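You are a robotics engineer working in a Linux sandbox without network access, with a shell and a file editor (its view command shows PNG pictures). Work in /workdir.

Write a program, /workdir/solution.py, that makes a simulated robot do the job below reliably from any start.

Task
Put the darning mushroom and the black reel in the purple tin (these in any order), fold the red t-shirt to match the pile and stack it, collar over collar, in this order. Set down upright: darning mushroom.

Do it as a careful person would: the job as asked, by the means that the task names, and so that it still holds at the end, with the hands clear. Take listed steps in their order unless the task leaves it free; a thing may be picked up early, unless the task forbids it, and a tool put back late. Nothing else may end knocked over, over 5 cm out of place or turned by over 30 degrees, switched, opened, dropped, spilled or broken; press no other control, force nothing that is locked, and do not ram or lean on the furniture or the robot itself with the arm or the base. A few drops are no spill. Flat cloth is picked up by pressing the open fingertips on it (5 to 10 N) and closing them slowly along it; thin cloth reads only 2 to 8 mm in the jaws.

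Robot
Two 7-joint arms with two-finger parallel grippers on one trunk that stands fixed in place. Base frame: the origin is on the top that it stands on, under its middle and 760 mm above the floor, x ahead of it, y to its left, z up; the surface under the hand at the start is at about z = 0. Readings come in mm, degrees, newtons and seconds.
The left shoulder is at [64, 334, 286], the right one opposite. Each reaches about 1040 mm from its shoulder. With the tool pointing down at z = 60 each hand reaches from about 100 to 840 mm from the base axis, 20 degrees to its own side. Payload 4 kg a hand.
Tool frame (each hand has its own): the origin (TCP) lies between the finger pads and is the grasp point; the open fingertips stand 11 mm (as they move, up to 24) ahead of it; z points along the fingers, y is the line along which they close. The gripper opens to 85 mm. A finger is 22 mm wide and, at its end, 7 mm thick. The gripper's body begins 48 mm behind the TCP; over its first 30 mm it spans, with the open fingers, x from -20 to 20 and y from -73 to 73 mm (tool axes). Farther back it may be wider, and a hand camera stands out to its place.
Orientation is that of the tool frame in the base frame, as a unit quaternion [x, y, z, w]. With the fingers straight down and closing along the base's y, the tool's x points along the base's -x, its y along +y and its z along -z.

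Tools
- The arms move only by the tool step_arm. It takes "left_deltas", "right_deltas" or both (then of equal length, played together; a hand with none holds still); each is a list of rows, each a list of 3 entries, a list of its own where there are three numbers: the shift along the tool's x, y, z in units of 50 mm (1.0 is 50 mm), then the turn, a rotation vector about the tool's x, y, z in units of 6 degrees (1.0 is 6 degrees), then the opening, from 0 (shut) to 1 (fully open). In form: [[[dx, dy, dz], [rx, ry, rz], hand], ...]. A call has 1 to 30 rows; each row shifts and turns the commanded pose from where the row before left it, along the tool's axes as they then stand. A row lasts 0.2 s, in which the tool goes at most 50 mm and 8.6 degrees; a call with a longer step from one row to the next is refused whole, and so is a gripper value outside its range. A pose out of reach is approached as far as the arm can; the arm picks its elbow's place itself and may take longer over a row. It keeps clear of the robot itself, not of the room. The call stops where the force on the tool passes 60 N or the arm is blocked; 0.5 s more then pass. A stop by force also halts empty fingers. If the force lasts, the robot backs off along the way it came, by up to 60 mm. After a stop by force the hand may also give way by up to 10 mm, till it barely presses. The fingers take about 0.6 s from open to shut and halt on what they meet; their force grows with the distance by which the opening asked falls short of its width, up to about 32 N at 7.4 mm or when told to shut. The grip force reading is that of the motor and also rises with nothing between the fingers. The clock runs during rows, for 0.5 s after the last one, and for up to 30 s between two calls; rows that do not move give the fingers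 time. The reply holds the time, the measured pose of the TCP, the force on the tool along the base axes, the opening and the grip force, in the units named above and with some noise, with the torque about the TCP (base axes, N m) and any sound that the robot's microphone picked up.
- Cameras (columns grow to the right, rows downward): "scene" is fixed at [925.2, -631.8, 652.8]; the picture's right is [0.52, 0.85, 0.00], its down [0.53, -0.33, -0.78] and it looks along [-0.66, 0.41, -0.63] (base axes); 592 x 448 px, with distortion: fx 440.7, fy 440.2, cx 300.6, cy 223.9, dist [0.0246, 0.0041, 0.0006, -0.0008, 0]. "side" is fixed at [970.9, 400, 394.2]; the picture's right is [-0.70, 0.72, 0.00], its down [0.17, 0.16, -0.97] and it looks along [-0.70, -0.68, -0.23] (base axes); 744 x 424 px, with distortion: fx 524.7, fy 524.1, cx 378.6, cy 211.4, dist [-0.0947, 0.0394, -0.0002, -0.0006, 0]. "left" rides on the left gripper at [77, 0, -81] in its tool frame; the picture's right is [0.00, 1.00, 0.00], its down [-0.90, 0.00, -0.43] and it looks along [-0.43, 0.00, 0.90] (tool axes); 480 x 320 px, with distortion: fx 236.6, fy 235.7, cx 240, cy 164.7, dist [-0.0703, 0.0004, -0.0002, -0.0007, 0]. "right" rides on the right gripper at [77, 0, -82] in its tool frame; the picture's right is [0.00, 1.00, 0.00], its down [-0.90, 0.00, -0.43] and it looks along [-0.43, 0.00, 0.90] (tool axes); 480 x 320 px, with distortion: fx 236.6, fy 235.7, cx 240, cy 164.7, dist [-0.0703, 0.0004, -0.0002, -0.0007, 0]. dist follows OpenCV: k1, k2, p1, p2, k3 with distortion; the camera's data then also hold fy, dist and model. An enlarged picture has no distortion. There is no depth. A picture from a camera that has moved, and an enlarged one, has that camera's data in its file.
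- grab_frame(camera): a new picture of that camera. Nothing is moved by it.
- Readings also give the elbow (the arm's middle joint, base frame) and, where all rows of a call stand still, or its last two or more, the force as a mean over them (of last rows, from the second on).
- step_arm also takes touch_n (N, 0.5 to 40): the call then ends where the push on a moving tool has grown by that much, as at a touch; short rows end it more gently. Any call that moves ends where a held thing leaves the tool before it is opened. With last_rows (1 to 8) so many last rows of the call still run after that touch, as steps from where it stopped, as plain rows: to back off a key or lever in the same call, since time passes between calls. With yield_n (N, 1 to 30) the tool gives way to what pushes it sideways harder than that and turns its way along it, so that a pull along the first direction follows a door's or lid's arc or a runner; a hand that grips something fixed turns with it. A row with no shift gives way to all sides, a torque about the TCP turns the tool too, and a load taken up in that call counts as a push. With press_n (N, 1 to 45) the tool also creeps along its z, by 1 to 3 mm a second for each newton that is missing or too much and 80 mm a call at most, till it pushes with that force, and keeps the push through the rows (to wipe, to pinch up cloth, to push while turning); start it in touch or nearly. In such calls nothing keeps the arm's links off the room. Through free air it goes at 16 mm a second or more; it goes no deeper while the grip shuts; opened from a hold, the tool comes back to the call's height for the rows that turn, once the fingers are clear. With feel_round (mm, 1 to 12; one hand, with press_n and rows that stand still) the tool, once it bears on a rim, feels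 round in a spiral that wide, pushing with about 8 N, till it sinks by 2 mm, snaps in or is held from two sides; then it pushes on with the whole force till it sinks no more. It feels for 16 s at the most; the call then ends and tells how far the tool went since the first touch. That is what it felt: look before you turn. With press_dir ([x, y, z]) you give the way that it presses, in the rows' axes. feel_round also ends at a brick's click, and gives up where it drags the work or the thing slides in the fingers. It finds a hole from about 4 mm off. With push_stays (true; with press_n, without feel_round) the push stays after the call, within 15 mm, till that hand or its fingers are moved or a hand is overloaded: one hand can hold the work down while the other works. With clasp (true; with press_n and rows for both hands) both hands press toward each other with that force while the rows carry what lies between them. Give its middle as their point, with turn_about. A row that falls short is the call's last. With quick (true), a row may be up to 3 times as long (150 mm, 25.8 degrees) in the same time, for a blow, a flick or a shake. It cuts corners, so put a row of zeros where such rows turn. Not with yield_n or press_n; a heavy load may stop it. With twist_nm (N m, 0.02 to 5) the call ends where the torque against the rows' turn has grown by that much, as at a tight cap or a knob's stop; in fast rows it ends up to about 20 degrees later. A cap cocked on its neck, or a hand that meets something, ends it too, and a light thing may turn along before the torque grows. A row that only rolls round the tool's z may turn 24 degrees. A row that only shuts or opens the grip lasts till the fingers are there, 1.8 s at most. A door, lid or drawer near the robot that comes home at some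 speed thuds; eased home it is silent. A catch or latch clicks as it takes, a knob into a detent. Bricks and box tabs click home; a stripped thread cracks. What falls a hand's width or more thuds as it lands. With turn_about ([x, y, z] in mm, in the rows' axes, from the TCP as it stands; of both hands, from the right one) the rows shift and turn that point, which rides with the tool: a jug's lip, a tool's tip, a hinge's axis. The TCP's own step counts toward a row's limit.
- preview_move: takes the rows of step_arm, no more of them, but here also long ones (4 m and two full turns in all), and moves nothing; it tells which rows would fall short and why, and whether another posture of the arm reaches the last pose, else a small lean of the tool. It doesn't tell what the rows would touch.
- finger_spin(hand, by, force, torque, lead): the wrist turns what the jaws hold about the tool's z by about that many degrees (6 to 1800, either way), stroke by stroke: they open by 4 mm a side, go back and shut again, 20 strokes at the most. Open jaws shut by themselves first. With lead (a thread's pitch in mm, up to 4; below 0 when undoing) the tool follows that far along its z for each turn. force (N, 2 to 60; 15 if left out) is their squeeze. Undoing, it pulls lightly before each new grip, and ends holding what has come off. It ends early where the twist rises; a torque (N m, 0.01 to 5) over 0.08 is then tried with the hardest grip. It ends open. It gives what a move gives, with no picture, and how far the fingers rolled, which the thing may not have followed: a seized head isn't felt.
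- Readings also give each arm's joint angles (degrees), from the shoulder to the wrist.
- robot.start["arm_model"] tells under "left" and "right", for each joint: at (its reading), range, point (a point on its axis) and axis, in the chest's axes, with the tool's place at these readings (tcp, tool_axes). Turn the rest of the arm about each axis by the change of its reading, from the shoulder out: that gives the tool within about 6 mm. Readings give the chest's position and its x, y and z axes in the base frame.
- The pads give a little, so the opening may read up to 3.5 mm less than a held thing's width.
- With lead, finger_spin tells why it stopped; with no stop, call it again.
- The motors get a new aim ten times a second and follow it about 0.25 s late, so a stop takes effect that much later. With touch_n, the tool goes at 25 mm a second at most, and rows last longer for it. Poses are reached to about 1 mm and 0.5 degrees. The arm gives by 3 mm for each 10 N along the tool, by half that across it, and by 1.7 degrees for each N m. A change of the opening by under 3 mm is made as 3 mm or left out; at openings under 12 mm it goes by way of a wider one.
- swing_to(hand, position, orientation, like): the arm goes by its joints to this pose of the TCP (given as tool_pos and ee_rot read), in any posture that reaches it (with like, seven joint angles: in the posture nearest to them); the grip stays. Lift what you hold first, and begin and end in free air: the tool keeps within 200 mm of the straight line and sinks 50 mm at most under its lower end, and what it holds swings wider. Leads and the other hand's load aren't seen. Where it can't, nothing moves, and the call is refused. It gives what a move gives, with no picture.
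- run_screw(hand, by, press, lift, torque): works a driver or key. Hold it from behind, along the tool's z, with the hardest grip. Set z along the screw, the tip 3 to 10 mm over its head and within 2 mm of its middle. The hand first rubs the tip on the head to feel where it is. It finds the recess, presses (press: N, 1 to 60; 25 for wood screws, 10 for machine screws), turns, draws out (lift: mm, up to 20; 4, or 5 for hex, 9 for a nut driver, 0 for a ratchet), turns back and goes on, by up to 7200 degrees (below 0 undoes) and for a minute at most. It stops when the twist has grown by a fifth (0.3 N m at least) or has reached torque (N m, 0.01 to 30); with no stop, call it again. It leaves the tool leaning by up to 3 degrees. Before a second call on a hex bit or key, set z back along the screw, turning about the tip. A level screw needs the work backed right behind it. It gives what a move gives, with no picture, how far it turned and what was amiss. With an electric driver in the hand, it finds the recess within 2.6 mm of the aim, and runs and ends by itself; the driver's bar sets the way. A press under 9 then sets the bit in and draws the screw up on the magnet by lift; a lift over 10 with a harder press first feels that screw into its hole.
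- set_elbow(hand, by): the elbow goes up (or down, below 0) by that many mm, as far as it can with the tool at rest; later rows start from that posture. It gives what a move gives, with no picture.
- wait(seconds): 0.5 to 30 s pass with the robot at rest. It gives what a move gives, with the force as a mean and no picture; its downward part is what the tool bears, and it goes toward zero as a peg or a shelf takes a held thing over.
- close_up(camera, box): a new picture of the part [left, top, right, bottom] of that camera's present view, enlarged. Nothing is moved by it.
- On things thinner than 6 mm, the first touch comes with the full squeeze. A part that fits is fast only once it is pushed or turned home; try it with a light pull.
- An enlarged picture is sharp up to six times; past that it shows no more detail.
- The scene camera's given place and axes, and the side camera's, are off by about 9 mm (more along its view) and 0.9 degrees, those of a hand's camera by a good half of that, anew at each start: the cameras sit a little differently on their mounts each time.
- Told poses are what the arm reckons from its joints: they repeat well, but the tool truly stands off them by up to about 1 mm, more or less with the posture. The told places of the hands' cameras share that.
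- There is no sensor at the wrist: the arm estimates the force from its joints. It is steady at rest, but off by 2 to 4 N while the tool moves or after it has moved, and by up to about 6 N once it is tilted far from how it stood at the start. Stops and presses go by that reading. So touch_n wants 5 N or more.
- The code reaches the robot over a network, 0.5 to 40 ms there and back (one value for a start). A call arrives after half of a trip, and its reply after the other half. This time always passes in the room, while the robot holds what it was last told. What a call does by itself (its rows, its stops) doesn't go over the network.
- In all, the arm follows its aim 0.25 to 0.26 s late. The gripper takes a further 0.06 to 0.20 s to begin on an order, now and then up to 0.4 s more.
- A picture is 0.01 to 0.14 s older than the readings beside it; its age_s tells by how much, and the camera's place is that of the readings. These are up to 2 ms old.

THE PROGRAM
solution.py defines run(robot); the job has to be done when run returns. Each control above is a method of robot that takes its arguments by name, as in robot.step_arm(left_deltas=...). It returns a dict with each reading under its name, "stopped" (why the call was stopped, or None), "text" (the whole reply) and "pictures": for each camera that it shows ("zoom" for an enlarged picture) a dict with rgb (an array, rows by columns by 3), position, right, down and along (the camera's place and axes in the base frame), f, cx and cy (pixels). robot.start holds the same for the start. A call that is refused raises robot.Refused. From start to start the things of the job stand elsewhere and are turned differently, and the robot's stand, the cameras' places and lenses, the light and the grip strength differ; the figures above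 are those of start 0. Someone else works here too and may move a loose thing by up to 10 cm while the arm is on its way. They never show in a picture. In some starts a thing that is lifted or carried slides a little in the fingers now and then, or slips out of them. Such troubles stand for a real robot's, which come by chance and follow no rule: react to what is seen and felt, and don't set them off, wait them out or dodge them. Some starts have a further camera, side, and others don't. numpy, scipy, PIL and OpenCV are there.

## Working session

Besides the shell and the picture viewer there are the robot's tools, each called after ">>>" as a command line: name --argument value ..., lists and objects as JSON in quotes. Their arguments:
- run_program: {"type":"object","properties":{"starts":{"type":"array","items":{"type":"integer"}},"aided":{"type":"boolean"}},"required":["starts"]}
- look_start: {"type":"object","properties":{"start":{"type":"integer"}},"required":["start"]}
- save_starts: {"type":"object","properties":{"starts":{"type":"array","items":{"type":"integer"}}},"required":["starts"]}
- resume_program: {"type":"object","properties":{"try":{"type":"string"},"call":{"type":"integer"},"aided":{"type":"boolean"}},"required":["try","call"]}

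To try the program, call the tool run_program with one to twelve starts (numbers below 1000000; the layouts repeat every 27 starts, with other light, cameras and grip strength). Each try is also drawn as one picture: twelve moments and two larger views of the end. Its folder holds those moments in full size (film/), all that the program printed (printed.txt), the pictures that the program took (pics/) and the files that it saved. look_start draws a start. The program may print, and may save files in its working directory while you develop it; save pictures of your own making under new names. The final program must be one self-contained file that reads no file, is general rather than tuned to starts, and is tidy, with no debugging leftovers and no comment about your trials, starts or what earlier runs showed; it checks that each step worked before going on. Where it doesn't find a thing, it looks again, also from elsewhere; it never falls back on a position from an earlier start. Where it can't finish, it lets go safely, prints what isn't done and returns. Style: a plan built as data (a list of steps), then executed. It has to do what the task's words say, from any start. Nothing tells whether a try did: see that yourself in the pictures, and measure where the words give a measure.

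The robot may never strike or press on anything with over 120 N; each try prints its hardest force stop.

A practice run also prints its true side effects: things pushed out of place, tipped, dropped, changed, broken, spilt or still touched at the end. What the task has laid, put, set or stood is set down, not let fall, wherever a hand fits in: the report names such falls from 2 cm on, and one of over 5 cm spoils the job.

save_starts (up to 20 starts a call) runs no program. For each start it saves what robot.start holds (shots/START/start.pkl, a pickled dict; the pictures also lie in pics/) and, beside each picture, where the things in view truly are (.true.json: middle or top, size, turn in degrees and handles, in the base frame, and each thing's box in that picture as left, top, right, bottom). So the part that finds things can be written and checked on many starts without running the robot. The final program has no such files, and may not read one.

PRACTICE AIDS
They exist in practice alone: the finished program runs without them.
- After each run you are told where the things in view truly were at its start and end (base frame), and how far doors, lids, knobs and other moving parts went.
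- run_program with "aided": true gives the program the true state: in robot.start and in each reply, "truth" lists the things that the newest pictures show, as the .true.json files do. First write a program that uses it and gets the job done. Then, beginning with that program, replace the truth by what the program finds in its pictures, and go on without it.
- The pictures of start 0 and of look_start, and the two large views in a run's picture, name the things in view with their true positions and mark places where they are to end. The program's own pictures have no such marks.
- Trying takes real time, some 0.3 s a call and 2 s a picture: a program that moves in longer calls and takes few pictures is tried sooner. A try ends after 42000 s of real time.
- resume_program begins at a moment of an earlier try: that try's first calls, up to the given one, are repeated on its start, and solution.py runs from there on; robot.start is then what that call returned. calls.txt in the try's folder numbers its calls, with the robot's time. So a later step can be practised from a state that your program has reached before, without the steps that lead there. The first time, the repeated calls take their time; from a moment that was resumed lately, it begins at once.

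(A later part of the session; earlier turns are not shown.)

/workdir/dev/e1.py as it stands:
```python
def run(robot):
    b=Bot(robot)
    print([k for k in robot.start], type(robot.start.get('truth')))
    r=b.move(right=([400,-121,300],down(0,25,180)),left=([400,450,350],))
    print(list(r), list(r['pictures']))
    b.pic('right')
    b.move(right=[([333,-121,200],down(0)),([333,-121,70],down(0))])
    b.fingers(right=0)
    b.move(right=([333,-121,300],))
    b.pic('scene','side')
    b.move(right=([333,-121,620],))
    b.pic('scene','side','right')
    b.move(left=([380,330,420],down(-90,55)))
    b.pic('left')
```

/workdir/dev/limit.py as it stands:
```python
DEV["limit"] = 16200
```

```bash
cd /workdir; wc -l src/*.py | tail -1; cat src/*.py dev/hooks.py dev/limit.py | cmp - solution.py && echo "solution = dev build of src"; cp src/*.py /tmp/src_030/; mkdir -p keep/src_030; cp src/*.py keep/src_030/; for s in 2166 2170 2182; do echo "== $s"; awk '/STEP stack/{f=1} f' runs/029_start$s/log.txt | grep -v PREVIEW | cut -c1-230 | head -48; done
```

```text
  2242 total
solution = dev build of src
== 2166
STEP stack
  . pile t=485.0 swing [15s] l [405 337 290 -82 2 -13] F[0 -2 0] g30.0 j[-22 6 -9 100 -12 75 98] like[-14 6 0 101 0 75 96]
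  . pile t=485.9 n1 [3s] l [405 336 290 -83 1 -13] F[1 -2 -1] g39.9 j[-22 6 -9 100 -12 75 99] 
NECK p114_pile_zleft.pkl 0.016 true face 
NECK p114_pile_zleft.pkl 0.109 true face 
  . look t=487.3 swing [3s] r [285 -151 258 -77 3 -13] F[0 1 0] g39.6 j[49 5 -2 108 11 75 -130] like[51 5 0 108 0 75 -127]
LOOK p115_look_right.pkl t=487.3 wall=9038 spread 0.27 truth [[225, -264, 13], [219, -212, 9], [303, -228, 19], [265, -240, 5], [198, -225, 5]] 0.28 38.0
FOLDED 228 [[91, -99], [309, 98]] pile [[-244, -588], [-10, -364]] area 403 ridges 0.19
   -> [103, -253] 14 [[91, -99], [309, 98]] fill 0.94
CHOSE cost 7.1 span 0 left [234, -162] in 14 -> [342, 345, 75] right [272, -288] in 26 -> [351, 203, 77] stroke -178 cpu 0.5
  . ready t=494.7 swing [18s] r [235 -298 180 -64 -14 40] F[1 3 1] g39.6 j[-43 18 -9 128 -22 71 -15] like[-36 18 0 128 0 73 -28]
  . ready t=500.3 swing [16s] l [196 -161 180 -76 -5 13] F[-1 -2 0] g39.9 j[73 43 -2 63 1 87 1] like[74 43 0 63 0 87 2]
  . ready t=501.6 n3 [4s] l [196 -160 65 -76 2 13] F[-1 -1 0] g74.1 j[78 49 0 74 6 69 -4] | r [235 -297 73 -64 -14 40] F[1 1 2] g74.1 j[-44 37 -10 133 -24 49 -8] 
PINCH {'left': (7, 6.2), 'right': (7, 6.2)}
CORR p116_pinch_left.pkl [-1, 2]
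CORR p117_pinch_right.pkl [12, -4]
  . pinch t=502.8 n2 [3s] l [195 -159 28 -76 2 13] F[-1 -1 2] g74.4 j[78 52 1 76 5 64 -4] | r [247 -302 34 -64 -14 40] F[1 2 2] g74.1 j[-43 44 -10 131 -25 44 -6] 
  . pinch t=505.2 n8 [86s] l [196 -160 -1 -76 -2 12] F[-2 0 5] g74.7 j[74 54 -1 77 3 61 -1] | r [248 -302 5 -64 -18 38] F[2 0 4] g74.1 j[-38 49 -8 128 -25 42 -9] 
  ! stopped in row 8 (left hand): the force on the tool changed by as much as was asked; the commanded pose now lies on the row's line, as far along as the tool got
  . pinch t=506.4 n2 [105s] l [196 -160 -2 -76 -2 11] F[-1 -1 6] g74.7 j[74 54 -2 78 3 60 -1] 
  ! stopped in row 2 (left hand): the force on the tool changed by as much as was asked; the commanded pose now lies on the row's line, as far along as the tool got
  . pinch t=507.6 n2 [73s] r [248 -302 4 -64 -18 38] F[1 1 5] g74.1 j[-38 49 -8 128 -25 42 -9] 
  ! stopped in row 2 (right hand): the force on the tool changed by as much as was asked; the commanded pose now lies on the row's line, as far along as the tool got
  . pinch t=508.9 n4 [105s] l [195 -159 -2 -76 4 13] F[-2 2 10] g75.3 j[80 54 2 78 6 61 -6] | r [246 -302 3 -64 -14 40] F[1 0 12] g74.7 j[-43 50 -10 130 -26 39 -4] 
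SEAT {'left': [7.5, -0.3], 'right': [4.9, -0.0]}
  . pinch t=512.5 n15 [265s] l [228 -152 8 -76 12 15] F[-3 -2 6] g8.4 j[83 54 6 77 11 62 -9] | r [277 -287 9 -64 -6 44] F[-2 -1 7] g8.1 j[-50 51 -17 132 -32 35 4] 
TIPS shut left z[7.0, 3.0] cmd[4.5, 0.9] pitch 15.0 lean 12 F6 g8.4 | right z[3.0, -0.4] cmd[1.9, -1.4] pitch 14.2 lean 42 F7 g8.1
  . carry t=519.2 n29 [363s] l [338 345 75 -94 -7 13] F[1 0 1] g7.5 j[16 24 8 127 13 40 75] | r [355 203 74 -70 -13 34] F[2 1 -1] g7.5 j[29 48 -24 93 -32 31 -87] 
  . letgo t=522.4 n12 [116s] l [275 342 141 -94 -7 13] F[-1 -2 0] g30.3 j[19 8 6 132 13 51 73] | r [292 200 143 -70 -12 34] F[2 1 0] g30.0 j[34 37 -23 100 -34 31 -92] 
  . look t=528.4 swing [21s] r [414 23 420 45 0 7] F[0 3 0] g30.0 j[39 24 -3 52 -4 100 2] like[42 24 0 52 0 100 3]
  . look t=531.1 swing [9s] l [402 331 309 -84 1 -13] F[0 -1 0] g30.3 j[-22 5 -9 98 -12 79 99] like[-13 5 0 98 0 79 96]
  . look t=532.0 n1 [3s] l [402 331 309 -84 1 -13] F[0 -1 0] g40.5 j[-22 5 -9 98 -12 79 99] | r [414 23 420 45 0 7] F[0 3 0] g30.0 j[39 24 -3 52 -4 100 2] 
LOOK p125_look_left.pkl t=532.0 wall=10249 spread 0.26 truth [[331, 244, 63], [324, 289, 64], [400, 272, 66], [374, 269, 56], [295, 284, 52]] 0.27 101.0
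FOLDED 228 [[-120, -83], [104, 121]] pile [[-120, -83], [104, 121]] area 399 ridges 0.32
   -> [405, 292] 5 [[-118, -100], [102, 102]] fill 0.9
CHOSE cost 4.0 span 0 left [345, 362] in 5 -> [346, 345, 76] right [354, 230] in 5 -> [348, 223, 73] stroke -178 cpu 0.5
  . ready t=540.4 swing [30s] l [309 350 180 95 8 -29] F[1 -2 0] g40.5 j[-58 10 -18 129 -29 59 -36] like[-42 9 0 129 0 61 -53]
  . ready t=543.4 swing [10s] r [315 237 180 95 4 12] F[2 0 1] g30.0 j[64 37 -2 74 0 55 29] like[65 37 0 75 0 55 30]
  . ready t=544.3 n2 [3s] l [308 350 120 95 8 -30] F[1 -2 -1] g74.4 j[-59 20 -21 134 -30 45 -31] | r [316 237 117 95 4 12] F[0 1 0] g74.1 j[63 41 -3 80 1 46 29] 
PINCH {'left': (7, 6.2), 'right': (7, 6.2)}
CORR p126_pinch_left.pkl [0, -2]
CORR p127_pinch_right.pkl [-3, 2]
  . pinch t=545.5 n2 [3s] l [308 348 82 95 8 -30] F[1 -1 -1] g74.4 j[-58 27 -21 137 -33 36 -27] | r [313 238 79 95 4 12] F[0 1 0] g74.4 j[64 44 -3 82 1 41 29] 
  . pinch t=547.9 n8 [93s] l [309 348 51 95 3 -30] F[1 -2 3] g74.7 j[-53 33 -18 134 -30 33 -30] | r [314 239 51 95 0 12] F[1 0 2] g74.4 j[60 48 -6 80 -1 41 32] 
  ! stopped in row 8 (right hand): the force on the tool changed by as much as was asked; the commanded pose now lies on the row's line, as far along as the tool got
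  . pinch t=549.1 n2 [60s] l [309 348 51 95 3 -30] F[1 -2 3] g74.7 j[-52 33 -18 134 -30 33 -31] 
  ! stopped in row 2 (left hand): the force on the tool changed by as much as was asked; the commanded pose now lies on the row's line, as far along as the tool got
  . pinch t=550.7 n3 [88s] r [318 240 49 94 0 12] F[-1 0 5] g74.7 j[59 48 -6 80 -1 41 32] 
== 2170
STEP stack
  . pile t=737.8 swing [16s] l [400 332 285 -83 1 -13] F[2 -1 0] g30.4 j[-23 6 -11 102 -12 74 99] like[-13 5 0 102 0 74 96]
  . pile t=738.8 n1 [3s] l [400 332 285 -83 1 -13] F[2 -1 0] g40.2 j[-23 6 -11 102 -12 74 99] 
NECK p187_pile_zleft.pkl 0.018 true face 
NECK p187_pile_zleft.pkl 0.175 true face 
  . look t=740.7 swing [5s] r [274 -84 257 -71 4 -22] F[-1 2 2] g39.9 j[65 18 2 95 13 85 -136] like[63 17 0 95 0 85 -133]
LOOK p188_look_right.pkl t=740.7 wall=12797 spread 0.27 truth [[220, -211, 5], [207, -168, 7], [268, -213, 20], [261, -137, 14], [181, -195, 2]] 0.28 36.0
FOLDED 225 [[87, -101], [309, 96]] pile [[-280, -545], [-51, -340]] area 404 ridges 0.59
   -> [93, -210] 10 [[85, -98], [309, 98]] fill 0.92
CHOSE cost 9.6 span 0 left [235, -112] in 10 -> [344, 353, 73] right [253, -242] in 22 -> [352, 220, 77] stroke -174 cpu 0.6
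  . ready t=747.8 swing [19s] r [216 -249 180 -68 -18 41] F[-1 -1 0] g39.9 j[-41 18 -15 132 -25 68 -26] like[-29 17 0 133 0 70 -40]
  . ready t=753.4 swing [15s] l [198 -118 180 -80 5 1] F[1 1 1] g40.2 j[76 27 -1 92 7 61 0] like[77 27 0 92 0 61 4]
  . ready t=754.5 n3 [3s] l [199 -118 63 -80 5 1] F[2 0 1] g74.9 j[78 37 1 100 7 43 -1] | r [217 -249 72 -68 -11 42] F[-2 0 2] g73.8 j[-45 36 -16 142 -33 39 -6] 
PINCH {'left': (7, 6.2), 'right': (7, 6.2)}
CORR p189_pinch_left.pkl [0, 9]
CORR p190_pinch_right.pkl [-2, 1]
  . pinch t=755.7 n2 [8s] l [198 -109 25 -80 5 1] F[1 0 1] g74.5 j[77 40 2 103 8 37 -2] | r [213 -248 34 -68 -11 41] F[-2 -2 0] g73.8 j[-46 45 -17 143 -36 30 0] 
  . pinch t=758.0 n8 [66s] l [199 -110 -3 -80 1 0] F[2 0 3] g75.2 j[72 43 -2 104 5 33 2] | r [214 -248 7 -68 -15 40] F[-2 -2 4] g74.9 j[-40 50 -15 140 -36 28 -3] 
  ! stopped in row 8 (right hand): the force on the tool changed by as much as was asked; the commanded pose now lies on the row's line, as far along as the tool got
  . pinch t=759.3 n2 [48s] l [201 -110 -6 -80 1 0] F[2 0 4] g76.3 j[71 44 -3 104 5 32 3] 
  ! stopped in row 2 (left hand): the force on the tool changed by as much as was asked; the commanded pose now lies on the row's line, as far along as the tool got
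  . pinch t=760.4 n2 [39s] r [214 -248 7 -68 -15 40] F[-1 -2 5] g74.9 j[-40 50 -14 140 -36 28 -3] 
  ! stopped in row 2 (right hand): the force on the tool changed by as much as was asked; the commanded pose now lies on the row's line, as far along as the tool got
  . pinch t=761.7 n4 [48s] l [198 -109 -6 -81 6 1] F[0 3 8] g75.9 j[78 43 2 104 8 32 -2] | r [213 -248 4 -69 -9 42] F[-1 -1 9] g75.6 j[-50 53 -20 144 -39 21 5] 
SEAT {'left': [5.4, -0.6], 'right': [7.2, -0.4]}
  . pinch t=765.2 n15 [141s] l [232 -106 5 -81 15 2] F[-2 -1 8] g8.4 j[86 43 11 105 14 32 -9] | r [245 -234 13 -68 -2 45] F[-3 -2 9] g7.7 j[-59 57 -32 144 -34 14 0] 
TIPS shut left z[5.7, 1.7] cmd[2.4, -1.3] pitch 14.9 lean -1 F8 g8.4 | right z[6.5, 3.2] cmd[4.2, 0.9] pitch 14.4 lean 42 F9 g7.7
  . carry t=769.6 n17 [186s] l [484 221 244 -80 0 0] F[0 -1 1] g8.0 j[22 20 10 90 -3 71 69] | r [498 90 247 -68 -7 38] F[-1 -1 1] g6.6 j[9 37 -26 80 -26 56 -84] 
  . carry t=773.5 n17 [185s] l [348 352 72 -80 -8 -1] F[1 0 1] g8.0 j[3 24 12 125 -8 40 94] | r [350 220 78 -68 -13 33] F[0 -1 -1] g6.6 j[30 50 -26 90 -26 31 -92] 
  . letgo t=776.7 n12 [121s] l [285 346 139 -80 -8 -1] F[3 0 0] g30.1 j[6 8 12 130 -2 50 88] | r [287 213 143 -68 -13 33] F[-1 -1 -1] g30.1 j[33 38 -27 98 -28 31 -98] 
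  . look t=777.6 n1 [3s] l [285 346 180 -80 -8 -1] F[2 0 0] g30.1 j[6 3 12 126 -1 59 86] 
  . look t=779.9 swing [6s] l [398 333 304 -83 1 -13] F[2 0 0] g30.1 j[-22 5 -9 99 -13 78 99] like[-13 4 0 100 0 78 96]
  . look t=785.6 swing [16s] r [413 24 420 45 0 7] F[-2 1 -1] g30.1 j[40 24 -3 52 -4 100 2] like[42 24 0 52 0 100 3]
  . look t=786.6 n1 [3s] l [398 333 304 -83 2 -13] F[1 0 0] g39.9 j[-22 5 -9 100 -13 77 99] | r [413 24 420 45 0 7] F[-1 1 -1] g30.1 j[40 24 -3 52 -4 100 2] 
LOOK p198_look_left.pkl t=786.6 wall=13726 spread 0.27 truth [[345, 236, 60], [324, 294, 60], [375, 245, 70], [397, 318, 65], [303, 272, 53]] 0.28 88.0
FOLDED 225 [[-116, -103], [108, 96]] pile [[-116, -103], [108, 96]] area 401 ridges 0.59
   -> [405, 275] 10 [[-113, -101], [104, 101]] fill 0.91
## all steps are done
END t 786.6 wall 13731
== 2182
STEP stack
  . pile t=700.8 swing [18s] l [403 340 283 -82 2 -13] F[1 0 0] g40.0 j[-22 6 -8 102 -12 74 99] like[-14 6 0 102 0 74 97]
NECK p175_pile_zleft.pkl 0.019 true face 
NECK p175_pile_zleft.pkl 0.17 true face 
  . look t=706.0 swing [13s] r [271 -159 250 -63 6 -11] F[0 0 -1] g29.9 j[39 2 -14 113 13 71 -121] like[53 2 0 113 0 71 -116]
  . look t=706.9 n1 [2s] r [271 -159 250 -63 6 -11] F[0 0 -1] g40.0 j[39 2 -14 113 13 71 -121] 
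LOOK p176_look_right.pkl t=706.9 wall=12079 spread 0.24 truth [[223, -254, 14], [221, -223, 6], [265, -241, 31], [283, -203, 5], [220, -236, 34]] 0.25 43.0
FOLDED 227 [[79, -96], [292, 97]] pile [[-269, -593], [-6, -355]] area 364 ridges 0.52
   -> [131, -306] 30 [[79, -97], [292, 96]] fill 0.89
CHOSE cost 9.0 span 0 left [213, -173] in 30 -> [346, 354, 74] right [289, -282] in 42 -> [362, 222, 76] stroke -178 cpu 0.5
  . ready t=713.5 swing [21s] r [256 -300 180 -48 -16 26] F[1 -1 -1] g40.0 j[-35 13 -15 124 -16 68 -19] like[-22 13 0 124 0 70 -26]
  . ready t=720.0 swing [21s] l [180 -191 180 -60 -2 3] F[-3 -1 2] g40.0 j[75 38 -2 72 0 74 -16] like[76 38 0 72 0 74 -16]
  . ready t=721.6 n3 [6s] l [180 -192 63 -60 5 3] F[2 0 0] g74.8 j[81 45 1 83 5 55 -23] | r [255 -300 69 -48 -16 26] F[0 2 0] g74.0 j[-33 30 -14 132 -17 44 -14] 
PINCH {'left': (7, 6.2), 'right': (7, 6.2)}
CORR p177_pinch_left.pkl [-2, 8]
CORR p178_pinch_right.pkl [-5, 2]
  . pinch t=722.9 n2 [3s] l [178 -184 25 -60 5 3] F[1 -1 2] g74.8 j[81 47 1 86 5 49 -24] | r [250 -298 31 -48 -16 26] F[-1 -1 0] g74.0 j[-33 37 -15 134 -17 36 -13] 
  . pinch t=725.2 n8 [73s] l [178 -184 -3 -60 1 0] F[1 -2 2] g74.8 j[77 49 -2 89 3 42 -20] | r [251 -298 4 -48 -19 23] F[1 1 5] g74.8 j[-28 42 -12 132 -15 33 -17] 
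  ! stopped in row 8 (right hand): the force on the tool changed by as much as was asked; the commanded pose now lies on the row's line, as far along as the tool got
  . pinch t=726.4 n2 [50s] l [179 -184 -4 -60 0 0] F[0 1 5] g74.8 j[76 49 -2 89 3 42 -19] 
  ! stopped in row 2 (left hand): the force on the tool changed by as much as was asked; the commanded pose now lies on the row's line, as far along as the tool got
  . pinch t=727.5 n2 [47s] r [252 -298 3 -48 -19 23] F[2 0 6] g75.7 j[-27 42 -12 132 -15 33 -17] 
  ! stopped in row 2 (right hand): the force on the tool changed by as much as was asked; the commanded pose now lies on the row's line, as far along as the tool got
  . pinch t=728.8 n4 [54s] l [178 -184 -6 -60 6 3] F[-1 2 6] g75.7 j[82 50 2 86 6 46 -25] | r [249 -298 1 -49 -15 27] F[0 0 13] g76.0 j[-35 43 -16 135 -18 29 -10] 
SEAT {'left': [6.8, -0.8], 'right': [6.9, -0.5]}
  . pinch t=732.9 n15 [177s] l [208 -169 6 -60 13 7] F[-2 -1 5] g8.0 j[86 50 7 85 10 50 -28] | r [274 -275 11 -49 -9 32] F[-2 -4 13] g8.8 j[-42 44 -23 135 -22 26 -5] 
TIPS shut left z[7.1, 3.4] cmd[3.8, 0.2] pitch 14.4 lean -0 F5 g8.0 | right z[6.2, 2.5] cmd[3.9, 0.4] pitch 14.4 lean 30 F13 g8.8
  . carry t=737.8 n17 [200s] l [492 210 244 -81 0 -4] F[1 0 0] g7.1 j[17 20 6 89 -6 71 72] | r [519 82 234 -70 -2 31] F[0 2 2] g7.7 j[16 36 -19 77 -21 56 -90] 
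  . carry t=742.3 n16 [180s] l [349 355 71 -90 -8 0] F[2 -1 1] g6.8 j[1 24 7 124 -3 40 98] | r [359 224 76 -69 -11 28] F[1 0 1] g7.7 j[36 48 -20 86 -21 35 -101] 
  . letgo t=745.5 n11 [106s] l [286 352 138 -90 -8 0] F[1 -1 -1] g29.9 j[2 9 8 130 -1 50 96] | r [295 221 142 -69 -11 28] F[0 0 1] g30.4 j[41 38 -20 92 -22 36 -108] 
  . look t=746.3 n1 [6s] l [286 352 179 -90 -8 0] F[2 -1 -2] g29.9 j[3 4 8 125 0 60 95] 
  . look t=748.5 swing [5s] l [408 332 302 -84 2 -13] F[0 -2 -1] g29.9 j[-21 6 -9 98 -12 77 98] like[-13 6 0 98 0 77 96]
  . look t=754.7 swing [15s] r [414 23 420 45 0 7] F[0 0 0] g30.4 j[39 24 -4 52 -4 100 1] like[42 24 0 52 0 100 3]
  . look t=755.6 n1 [2s] l [408 332 302 -84 1 -13] F[0 -2 -1] g40.0 j[-21 6 -9 98 -12 77 98] | r [414 23 419 45 0 7] F[0 0 0] g30.4 j[39 24 -4 52 -4 100 1] 
LOOK p186_look_left.pkl t=755.6 wall=13062 spread 0.24 truth [[328, 271, 64], [340, 294, 56], [374, 262, 81], [425, 296, 55], [309, 284, 52]] 0.25 90.0
FOLDED 227 [[-122, -104], [101, 88]] pile [[-122, -104], [101, 88]] area 367 ridges 0.6
   -> [410, 269] 2 [[-122, -95], [101, 97]] fill 0.86
## all steps are done
END t 755.6 wall 13065
```

```bash
cd /workdir; cat /tmp/s1.py; cat /tmp/s2.py; cat dev/pics.py; cat /tmp/l1.py; cat /tmp/e1.py | head -20
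```

```text
import sys; sys.path.insert(0,'/workdir/dev')
from S import *
ims=[]
run=sys.argv[1]
for s in sys.argv[2:]:
    fs=sorted(glob.glob(f'/workdir/runs/{run}_start{s}/p*_z*.pkl')); f=fs[-1]; p=pickle.load(open(f,'rb'))
    for t in p.get('truth') or []:
        if 't-shirt' in t['name'] and (t['name'].startswith('red') or s==sys.argv[2]): print(s,{k:v for k,v in t.items() if k!='box'})
    im=p['rgb'].astype('f4'); im*=min(3,150/np.percentile(im,85)); ims.append(label(cv2.resize(im,(540,360),interpolation=cv2.INTER_AREA).clip(0,255).astype('u1'),s+' '+os.path.basename(f)))
show(ims,3,.8)
import sys; sys.path.insert(0,'/workdir/dev')
from S import *
import re
ims=[]
for run,s in [('029',x) for x in (2166,2169,2170,2173,2182)]:
    log=open(f'/workdir/runs/{run}_start{s}/log.txt').read(); part=log[log.index('STEP stack'):]
    for l in part.split('\n'):
        if l.startswith(('CHOSE','CORR','TIPS','FOLDED','   ->')) or 'carry t' in l: print(s,re.sub(r' j\[.*?\]','',l)[:190])
    ys=[view(f).T.get('folded yellow t-shirt') for f in sorted(glob.glob(f'/workdir/runs/{run}_start{s}/p*_pile_*.pkl'))]; y=[t for t in ys if t][-1]
    pile=S.Frame(np.array(y['centre'][:2]),S.toward(y['yaw']-90)); print('true pile',y['centre'],y['yaw']-90)
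    for l in part.split('\n'):
        if l.startswith('LOOK'):
            f=f'/workdir/runs/{run}_start{s}/'+l.split()[1]; v=view(f); t=v.T['red t-shirt']; print(s,l.split()[1],'true corners in pile',np.rint(pile.local(np.array(t['corners'])[:,:2])).astype(int).tolist(),'neck',np.rint(pile.local(np.array(t['neck'][:2]))),t['top_z'])
            c=np.array(t['centre'][:2]); fr=pile if t['top_z']>70 and np.linalg.norm(c-pile.origin)<80 else S.Frame(c,pile.axis); z=t['centre'][2]
            px=300; g=np.stack(np.meshgrid(np.linspace(-170,170,px),np.linspace(-170,170,px),indexing='ij'),-1); P=fr.at(g[...,:1],g[...,1:])
            m=v.project(np.dstack([P,np.full((px,px),z)])).astype('f4'); im=cv2.remap(v.rgb,m,None,cv2.INTER_LINEAR); im*=130/np.median(im[120:180,120:180,0]); im=im.clip(0,255).astype('u1')
            if fr is pile: cv2.rectangle(im,(int((170-94.5)/340*px),int((170-114.5)/340*px)),(int((170+94.5)/340*px),int((170+114.5)/340*px)),(255,255,255),1)
            ims.append(label(im,f'{s} {l.split()[1]}'))
show(ims,6,.8)
# pics.py RUN start:n,n,... [start:n..] : raw pictures side by side (480x320 each)
import sys; sys.path.insert(0,'/workdir/dev')
from S import *
ims=[]; W=int(os.environ.get('W',400)); H=W*2//3
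for a in sys.argv[2:]:
    s,ns=a.split(':')
    for n in ns.split(','):
        f=glob.glob(f'/workdir/runs/{sys.argv[1]}_start{s}/p{int(n):03d}_*.pkl')[0]; p=pickle.load(open(f,'rb')); im=p['rgb'].astype('f4')
        if 'scene' in f and os.environ.get('CROP'):
            l,t,w=map(int,os.environ['CROP'].split(',')); im=im[t:t+w*2//3,l:l+w]
        im=im*min(3,120/np.percentile(im,75))
        ims.append(label(cv2.resize(im,(W,H),interpolation=cv2.INTER_AREA if im.shape[1]>W else cv2.INTER_CUBIC).clip(0,255).astype('u1'),s+' '+os.path.basename(f)[:-4]))
show(ims,int(os.environ.get('C',4)),.8)
import sys; sys.path.insert(0,'/workdir/dev')
from looks import *
import re
L=load('029'); st=[int(s) for s in sys.argv[1].split(',')]; px=int(os.environ.get('PX',200)); C=int(os.environ.get('C',8)); ims=[]
for s in st:
    log=open(f'/workdir/runs/029_start{s}/log.txt').read().split('LOOK p')
    row=[]
    for d in L:
        if d['start']!=s or d['n']<int(os.environ.get('N0',38)) or d['n']>int(os.environ.get('N1',999)): continue
        part=[p for p in log if p.startswith('%03d'%d['n'])][0]; ch=re.findall(r'CHOSE cost.*',part)
        def draw(im,P):
            if ch:
                for h,a,i,b in re.findall(r'(left|right) (\[.*?\]) in (-?\d+) -> (\[.*?\])',ch[-1]):
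                    a=np.array(eval(a),float); cv2.line(im,tuple(P(a).tolist()),tuple(P(a-40*S.toward(int(i))).tolist()),(255,255,0) if h=='left' else (255,0,255),1)
        m=re.search(r'LIE \((\d+)',part); v=re.search(r'rough (\S+)',part)
        row.append(tile(d,px,320,draw,(('L'+m[1]) if m else '')+(' r'+v[1] if v else '')))
    while len(row)%C: row.append(row[0]*0)
    ims+=row
show(ims,C,.8)
exec(open('/tmp/ed1.py').read().split('\nsub(')[0].split('\ncut(')[0]) if False else None
def sub(f,a,b):
    p='/workdir/src/'+f+'.py'; s=open(p).read(); assert s.count(a)==1,(f,a,s.count(a)); open(p,'w').write(s.replace(a,b))
def cut(f,a,z,new):
    p='/workdir/src/'+f+'.py'; s=open(p).read(); assert s.count(a)==1,(f,a,s.count(a)); i=s.index(a); j=s.index(z,i) if z else len(s); open(p,'w').write(s[:i]+new+s[j:])
```

```bash
cd /workdir; python3 /tmp/s1.py 029 2166 2169 2170 2173 2182 | cut -c1-420
```

```text
2166 {'name': 'red t-shirt', 'centre': [415.0, 278.0, 66.0], 'corners': [[296.0, 348.0, 55.0], [322.0, 193.0, 61.0], [516.0, 198.0, 58.0], [478.0, 389.0, 80.0]], 'top_z': 104.0, 'own_corners': [[341.0, 231.0, 66.0], [344.0, 279.0, 64.0], [409.0, 254.0, 64.0], [391.0, 244.0, 59.0]], 'lies_open': 0.27, 'neck': [324.0, 282.0, 52.0]}
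2166 {'name': 'folded yellow t-shirt', 'centre': [408.0, 276.0, 40.0], 'size': [189.0, 229.0, 21.0], 'yaw': 89.0, 'tilt': 0, 'foot_top_z': [30.0, 51.0]}
2166 {'name': 'folded teal t-shirt', 'centre': [409.0, 287.0, 19.0], 'size': [189.0, 229.0, 21.0], 'yaw': 87.0, 'tilt': 0, 'foot_top_z': [7.0, 31.0]}
2169 {'name': 'red t-shirt', 'centre': [441.0, 7.0, 63.0], 'corners': [[301.0, 4.0, 70.0], [436.0, -129.0, 62.0], [570.0, 0.0, 53.0], [437.0, 141.0, 76.0]], 'top_z': 87.0, 'own_corners': [[414.0, -46.0, 57.0], [347.0, -26.0, 60.0], [390.0, -6.0, 55.0], [481.0, -33.0, 61.0]], 'lies_open': 0.29, 'neck': [363.0, -67.0, 52.0]}
2170 {'name': 'red t-shirt', 'centre': [408.0, 278.0, 64.0], 'corners': [[286.0, 355.0, 62.0], [317.0, 187.0, 50.0], [519.0, 194.0, 70.0], [477.0, 384.0, 80.0]], 'top_z': 88.0, 'own_corners': [[345.0, 236.0, 60.0], [324.0, 294.0, 60.0], [375.0, 245.0, 70.0], [397.0, 318.0, 65.0]], 'lies_open': 0.28, 'neck': [303.0, 272.0, 53.0]}
2173 {'name': 'red t-shirt', 'centre': [450.0, -5.0, 64.0], 'corners': [[315.0, -30.0, 69.0], [454.0, -146.0, 60.0], [586.0, -2.0, 67.0], [448.0, 130.0, 62.0]], 'top_z': 85.0, 'own_corners': [[430.0, -96.0, 62.0], [387.0, -27.0, 56.0], [359.0, 30.0, 63.0], [497.0, -34.0, 59.0]], 'lies_open': 0.29, 'neck': [393.0, -90.0, 55.0]}
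2182 {'name': 'red t-shirt', 'centre': [413.0, 275.0, 66.0], 'corners': [[299.0, 359.0, 59.0], [319.0, 199.0, 58.0], [504.0, 181.0, 63.0], [501.0, 365.0, 67.0]], 'top_z': 90.0, 'own_corners': [[328.0, 271.0, 64.0], [340.0, 294.0, 56.0], [374.0, 262.0, 81.0], [425.0, 296.0, 55.0]], 'lies_open': 0.25, 'neck': [309.0, 284.0, 52.0]}
```

View /workdir/view/a.png

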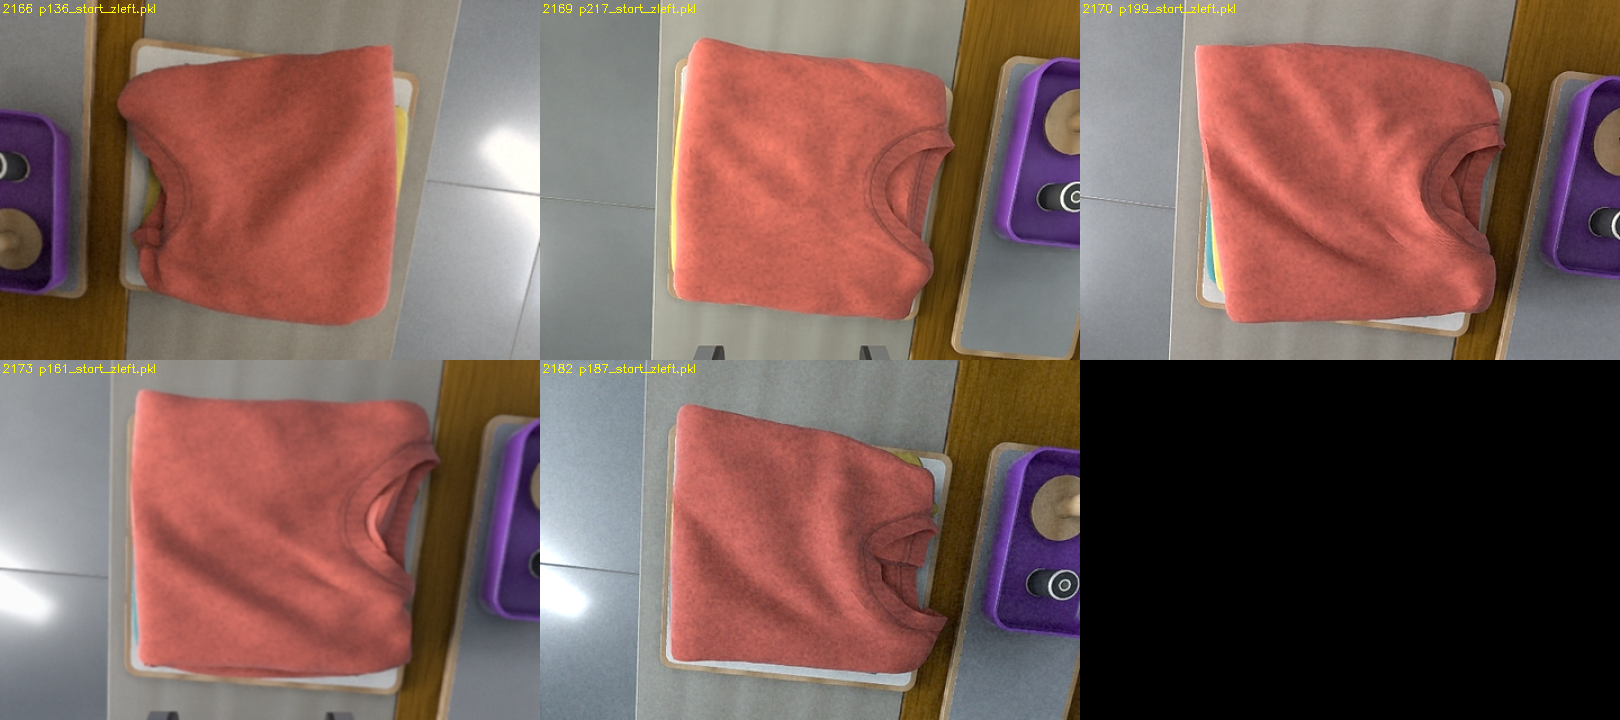

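```bash
cd /workdir; python3 /tmp/s2.py | grep -v -e CORR -e TIPS | cut -c1-200
```

```text
2166 FOLDED 228 [[91, -99], [309, 98]] pile [[-244, -588], [-10, -364]] area 403 ridges 0.19
2166    -> [103, -253] 14 [[91, -99], [309, 98]] fill 0.94
2166 CHOSE cost 7.1 span 0 left [234, -162] in 14 -> [342, 345, 75] right [272, -288] in 26 -> [351, 203, 77] stroke -178 cpu 0.5
2166   . carry t=519.2 n29 [363s] l [338 345 75 -94 -7 13] F[1 0 1] g7.5 | r [355 203 74 -70 -13 34] F[2 1 -1] g7.5 
2166 FOLDED 228 [[-120, -83], [104, 121]] pile [[-120, -83], [104, 121]] area 399 ridges 0.32
2166    -> [405, 292] 5 [[-118, -100], [102, 102]] fill 0.9
2166 CHOSE cost 4.0 span 0 left [345, 362] in 5 -> [346, 345, 76] right [354, 230] in 5 -> [348, 223, 73] stroke -178 cpu 0.5
2166   . carry t=560.8 n21 [315s] l [347 344 76 94 3 -36] F[3 -3 -2] g8.4 | r [345 224 72 94 -1 12] F[2 3 1] g7.2 
2166 FOLDED 228 [[-109, -115], [107, 96]] pile [[-111, -98], [109, 115]] area 386 ridges 0.46
2166    -> [406, 276] 9 [[-104, -104], [106, 105]] fill 0.88
true pile [404.0, 280.0, 40.0] 1.0
2166 p115_look_right.pkl true corners in pile [[-226, -416], [-175, -599], [9, -548], [-37, -368]] neck [-215. -501.] 38.0
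2166 p125_look_left.pkl true corners in pile [[-112, 92], [-90, -78], [104, -75], [74, 117]] neck [-109.    6.] 101.0
2166 p135_look_left.pkl true corners in pile [[-107, 70], [-84, -86], [111, -84], [76, 108]] neck [-80.   3.] 104.0
2169 FOLDED 226 [[-13, -103], [208, 98]] pile [[-402, -461], [-159, -233]] area 408 ridges 0.45
2169    -> [397, -481] 33 [[-12, -101], [207, 101]] fill 0.93
2169 CHOSE cost 6.0 span 0 left [411, -404] in 33 -> [361, 14, 73] right [482, -515] in 33 -> [447, -72, 75] stroke -135 cpu 0.4
2169   . carry t=893.4 n17 [287s] l [521 89 247 -48 14 -16] F[3 -4 0] g8.0 | r [603 7 242 -48 -2 24] F[-2 2 0] g8.4 
2169   . carry t=897.2 n16 [130s] l [364 12 73 -46 8 -9] F[5 -3 2] g8.0 | r [450 -72 74 -46 -16 18] F[-1 4 0] g8.4 
2169 FOLDED 226 [[-117, -110], [98, 93]] pile [[-117, -110], [98, 93]] area 409 ridges 0.2
2169    -> [442, 10] 45 [[-117, -103], [98, 101]] fill 0.93
true pile [434.0, 12.0, 40.0] 43.0
2169 p206_look_right.pkl true corners in pile [[-375, -433], [-196, -467], [-153, -277], [-345, -254]] neck [-366. -340.] 40.0
2169 p216_look_left.pkl true corners in pile [[-103, 85], [-95, -104], [91, -102], [90, 92]] neck [-106.   -9.] 87.0
2170 FOLDED 225 [[87, -101], [309, 96]] pile [[-280, -545], [-51, -340]] area 404 ridges 0.59
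2170    -> [93, -210] 10 [[85, -98], [309, 98]] fill 0.92
2170 CHOSE cost 9.6 span 0 left [235, -112] in 10 -> [344, 353, 73] right [253, -242] in 22 -> [352, 220, 77] stroke -174 cpu 0.6
2170   . carry t=769.6 n17 [186s] l [484 221 244 -80 0 0] F[0 -1 1] g8.0 | r [498 90 247 -68 -7 38] F[-1 -1 1] g6.6 
2170   . carry t=773.5 n17 [185s] l [348 352 72 -80 -8 -1] F[1 0 1] g8.0 | r [350 220 78 -68 -13 33] F[0 -1 -1] g6.6 
2170 FOLDED 225 [[-116, -103], [108, 96]] pile [[-116, -103], [108, 96]] area 401 ridges 0.59
2170    -> [405, 275] 10 [[-113, -101], [104, 101]] fill 0.91
true pile [402.0, 282.0, 40.0] 4.0
2170 p188_look_right.pkl true corners in pile [[-245, -370], [-207, -559], [-32, -533], [-52, -345]] neck [-254. -460.] 36.0
2170 p198_look_left.pkl true corners in pile [[-111, 81], [-91, -89], [111, -96], [82, 97]] neck [-99.  -3.] 88.0
2173 FOLDED 229 [[35, -98], [260, 98]] pile [[-392, -446], [-161, -245]] area 410 ridges 0.44
2173    -> [424, -535] 45 [[35, -98], [260, 98]] fill 0.93
2173 CHOSE cost 8.7 span 0 left [460, -418] in 45 -> [369, -4, 77] right [547, -519] in 45 -> [459, -93, 73] stroke -130 cpu 0.7
2173   . carry t=631.6 n20 [325s] l [535 194 247 -36 28 -21] F[3 0 -1] g8.2 | r [631 113 252 -37 6 21] F[-1 3 1] g8.2 
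2173   . carry t=636.5 n19 [313s] l [370 -5 75 -37 24 -8] F[2 -1 -1] g7.5 | r [461 -93 73 -37 -10 7] F[-1 3 0] g8.2 
2173 FOLDED 229 [[-115, -112], [104, 91]] pile [[-115, -112], [104, 91]] area 400 ridges 0.46
2173    -> [448, -5] 48 [[-113, -101], [104, 100]] fill 0.92
true pile [440.0, -2.0, 40.0] 48.0
2173 p150_look_right.pkl true corners in pile [[-348, -257], [-368, -433], [-165, -454], [-153, -266]] neck [-369. -362.] 36.0
2173 p160_look_left.pkl true corners in pile [[-104, 74], [-98, -107], [98, -108], [103, 82]] neck [-97. -24.] 85.0
2182 FOLDED 227 [[79, -96], [292, 97]] pile [[-269, -593], [-6, -355]] area 364 ridges 0.52
2182    -> [131, -306] 30 [[79, -97], [292, 96]] fill 0.89
2182 CHOSE cost 9.0 span 0 left [213, -173] in 30 -> [346, 354, 74] right [289, -282] in 42 -> [362, 222, 76] stroke -178 cpu 0.5
2182   . carry t=737.8 n17 [200s] l [492 210 244 -81 0 -4] F[1 0 0] g7.1 | r [519 82 234 -70 -2 31] F[0 2 2] g7.7 
2182   . carry t=742.3 n16 [180s] l [349 355 71 -90 -8 0] F[2 -1 1] g6.8 | r [359 224 76 -69 -11 28] F[1 0 1] g7.7 
2182 FOLDED 227 [[-122, -104], [101, 88]] pile [[-122, -104], [101, 88]] area 367 ridges 0.6
2182    -> [410, 269] 2 [[-122, -95], [101, 97]] fill 0.86
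true pile [404.0, 280.0, 40.0] 1.0
2182 p176_look_right.pkl true corners in pile [[-250, -463], [-171, -604], [10, -527], [-77, -363]] neck [-193. -513.] 43.0
2182 p186_look_left.pkl true corners in pile [[-104, 81], [-86, -80], [98, -101], [98, 83]] neck [-95.   6.] 90.0
```

View /workdir/view/a.png

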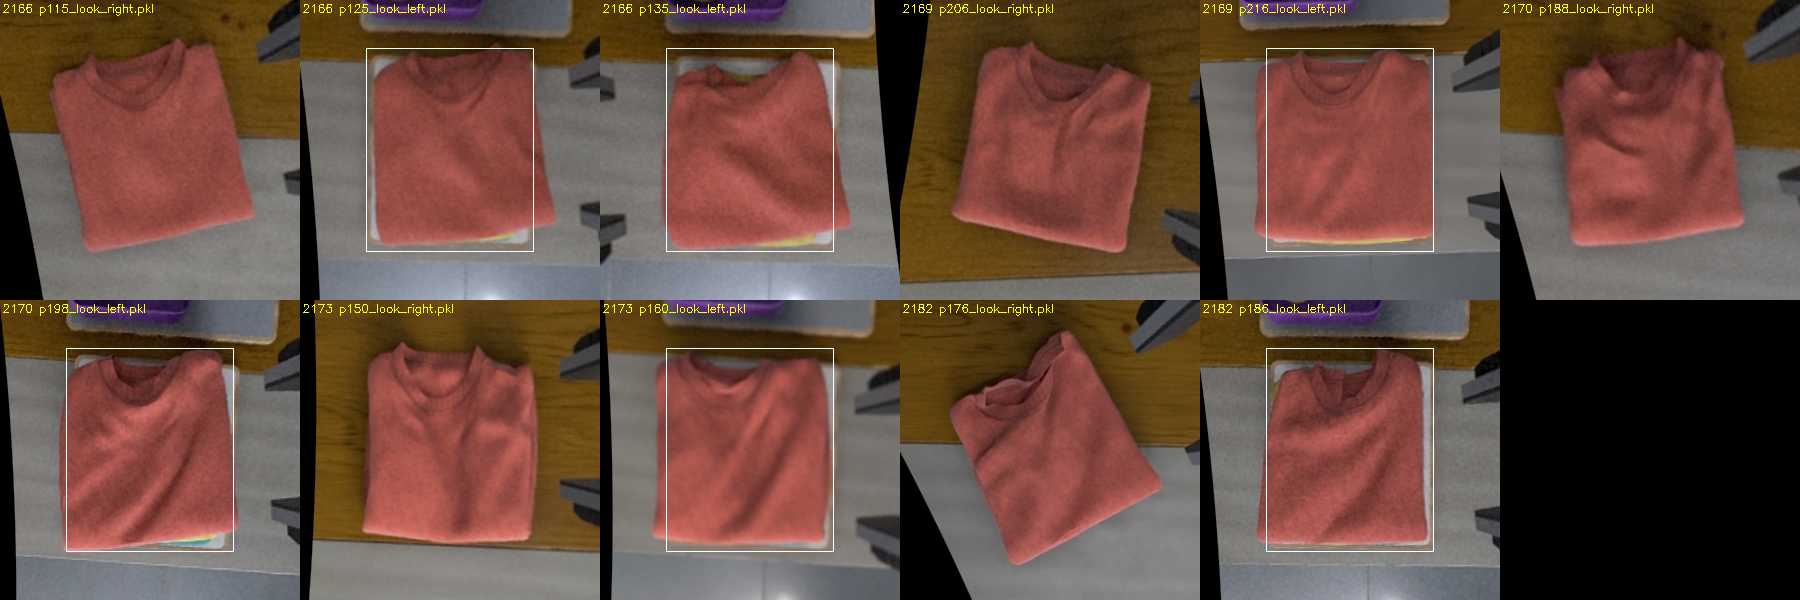

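```bash
cd /workdir; cat dev/hems.py; python3 dev/hems.py 2>&1 | tail -30 | cut -c1-220; cat dev/S.py
```

```text
# hems.py RUN.. : all hem relays with numbers and the result near the hem
import sys; sys.path.insert(0,'/workdir/dev')
from looks import *
import re
ims=[]; k=0
for run in sys.argv[1:]:
  L=load(run)
  for a,b in zip(L,L[1:]):
    if a['start']!=b['start']: continue
    log=open(f'/workdir/runs/{run}_start{a["start"]}/log.txt').read()
    part=log[log.index('LOOK p%03d'%a['n']):log.index('LOOK p%03d'%b['n'])]
    st=re.findall(r'STRETCH (\d+) -> (\d+)',part)
    if not st or st[-1][0]!='292': continue
    pos={}; gap={}
    pre=part[:part.rindex('STRETCH')]
    for l in pre.split('\n'):
        if l.startswith('  . pinch'):
            for h,v,g in re.findall(r'([lr]) \[([^\]]*)\] F\[[^\]]*\] g(\S+)',l): pos[h]=np.array(v.split(),float); gap[h]=float(g)
    ch=re.findall(r'CHOSE cost.*',part)[-1]; sp=[np.array(eval(x),float) for x in re.findall(r'(?:left|right) (\[.*?\]) in',ch)]
    T=a['truth']
    if max(min(np.linalg.norm(T[i,:2]-s) for i in (0,1)) for s in sp)>70: continue
    last=[l for l in part.split('\n') if l.startswith('  . carry')][-1]; end={h:np.array(v.split(),float) for h,v in re.findall(r'([lr]) \[([^\]]*)\] F',last)}
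    fs=[l for l in part.split('\n') if l.startswith('  . stretch')][-1]; F=[np.linalg.norm(np.array(v.split(),float)[:2]) for v in re.findall(r'F\[([^\]]*)\]',fs)]
    d0=np.linalg.norm(pos['l'][:2]-pos['r'][:2]); d1=np.linalg.norm(end['l'][:2]-end['r'][:2]); u=S.unit(end['l'][:2]-end['r'][:2]); u0=S.unit(pos['l'][:2]-pos['r'][:2])
    lean0=[pos[h][4:6]@u0 for h in 'lr']; lean1=[end[h][4:6]@u for h in 'lr']
    corner=[min(np.linalg.norm(T[i,:2]-pos[h][:2]) for i in (0,1)) for h in 'lr']
    B=b['truth']; mid=(B[0,:2]+B[1,:2])/2; ax=S.unit(S.left_of(B[1,:2]-B[0,:2])); ax*=np.sign(ax@(B[4,:2]-mid))
    pitch1=[end[h][4:6]@ax for h in 'lr']
    length=(B[4,:2]-mid)@ax
    print(k,run,a['start'],a['n'],'d0 %.0f d1 %.0f hem0 %.0f hem1 %.0f'%(d0,d1,np.linalg.norm(T[0,:2]-T[1,:2]),np.linalg.norm(B[0,:2]-B[1,:2])),'gaps',gap['l'],gap['r'],'F',np.round(F).tolist(),'corner',np.round(corner).tolist(),'lean',np.round(lean0).tolist(),np.round(lean1).tolist(),'pitch',np.round(pitch1).tolist(),'len %.0f'%length)
    px=200; g=np.stack(np.meshgrid(np.linspace(-40,480,px),np.linspace(-260,260,px),indexing='ij'),-1); P=mid+g[...,:1]*ax+g[...,1:]*S.left_of(ax)
    m=((P-b['centre']+440)/2).astype('f4'); im=cv2.remap(b['rgb'],m[...,1],m[...,0],cv2.INTER_LINEAR).astype('f4'); im*=130/np.median(im[60:140,60:140,0])
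    ims.append(label(im.clip(0,255).astype('u1'),f"{k} {a['start']} d{d0:.0f}>{d1:.0f} l{length:.0f}",10)); k+=1
show(ims,9,.8)
Traceback (most recent call last):
  File "/workdir/dev/hems.py", line 34, in <module>
    show(ims,9,.8)
    ~~~~^^^^^^^^^^
  File "/workdir/dev/S.py", line 23, in show
    im=np.vstack([np.hstack(ims[i:i+cols]) for i in range(0,len(ims),cols)]).clip(0,255); Image.fromarray((255*(im/255.)**gamma).astype('u1')).save('/workdir/view/a.png')
       ~~~~~~~~~^^^^^^^^^^^^^^^^^^^^^^^^^^^^^^^^^^^^^^^^^^^^^^^^^^^^^^^^^^^^
ValueError: need at least one array to concatenate
import sys,glob,types,pickle,os,numpy as np,cv2
from PIL import Image
S=types.ModuleType('sol'); sys.modules['sol']=S; exec(compile(''.join(open(f).read() for f in sorted(glob.glob('/workdir/src/*.py'))),'sol','exec'),S.__dict__)
_pl={}; WB=True; CAL=not os.environ.get('NOCAL'); OFF=pickle.load(open('/workdir/dev/offsets.pkl','rb'))
def view(f):
    p=pickle.load(open(f,'rb')); cam=f[:-4].split('_')[-1].lstrip('z'); st=int(f.split('start')[1].split('/')[0]); gp=f'/workdir/shots/{st}/start.pkl'
    v=S.View(p,p['gains'] if 'gains' in p else S.white_gains(pickle.load(open(gp,'rb'))['pictures'][cam]['rgb']) if os.path.exists(gp) and WB else 1.)
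    if cam in S.HANDS and 'pose' in p and CAL: v.position+=S.axes_of(p['pose'][cam])@p.get('offset',OFF.get((st,cam),np.zeros(3)))
    v.T={}; v.p=p; v.name=f.split('start')[1].replace('.pkl','')
    for t in p.get('truth') or []:
        if 'centre' in t: v.T[t['name']]=t
    cam=f[:-4].split('_')[-1]; cam=cam[1:] if cam[0]=='z' else cam; v.cam=cam; v.zoom=f[:-4].split('_')[-1][0]=='z'
    if 'pose' in p:
        i=int(f.split('start')[1].split('/')[0])%27
        if i not in _pl: _pl[i]=S.Planner(pickle.load(open(f'/workdir/shots/{i}/start.pkl','rb')))
        for h,pose in p['pose'].items():
            first=len(S.HAND_BALLS)*(h==cam); v.hide_balls(_pl[i].balls(h,pose)[first:],S.RADII[first:])
            if h==cam: v.hide_fingers(pose)
    return v
def show(ims,cols,gamma=.75):
    ims=list(ims)
    while len(ims)%cols: ims.append(ims[0]*0)
    im=np.vstack([np.hstack(ims[i:i+cols]) for i in range(0,len(ims),cols)]).clip(0,255); Image.fromarray((255*(im/255.)**gamma).astype('u1')).save('/workdir/view/a.png')
def label(im,t,y=12): im=np.ascontiguousarray(im); cv2.putText(im,t,(2,y),0,.38,(255,255,0),1); return im
```

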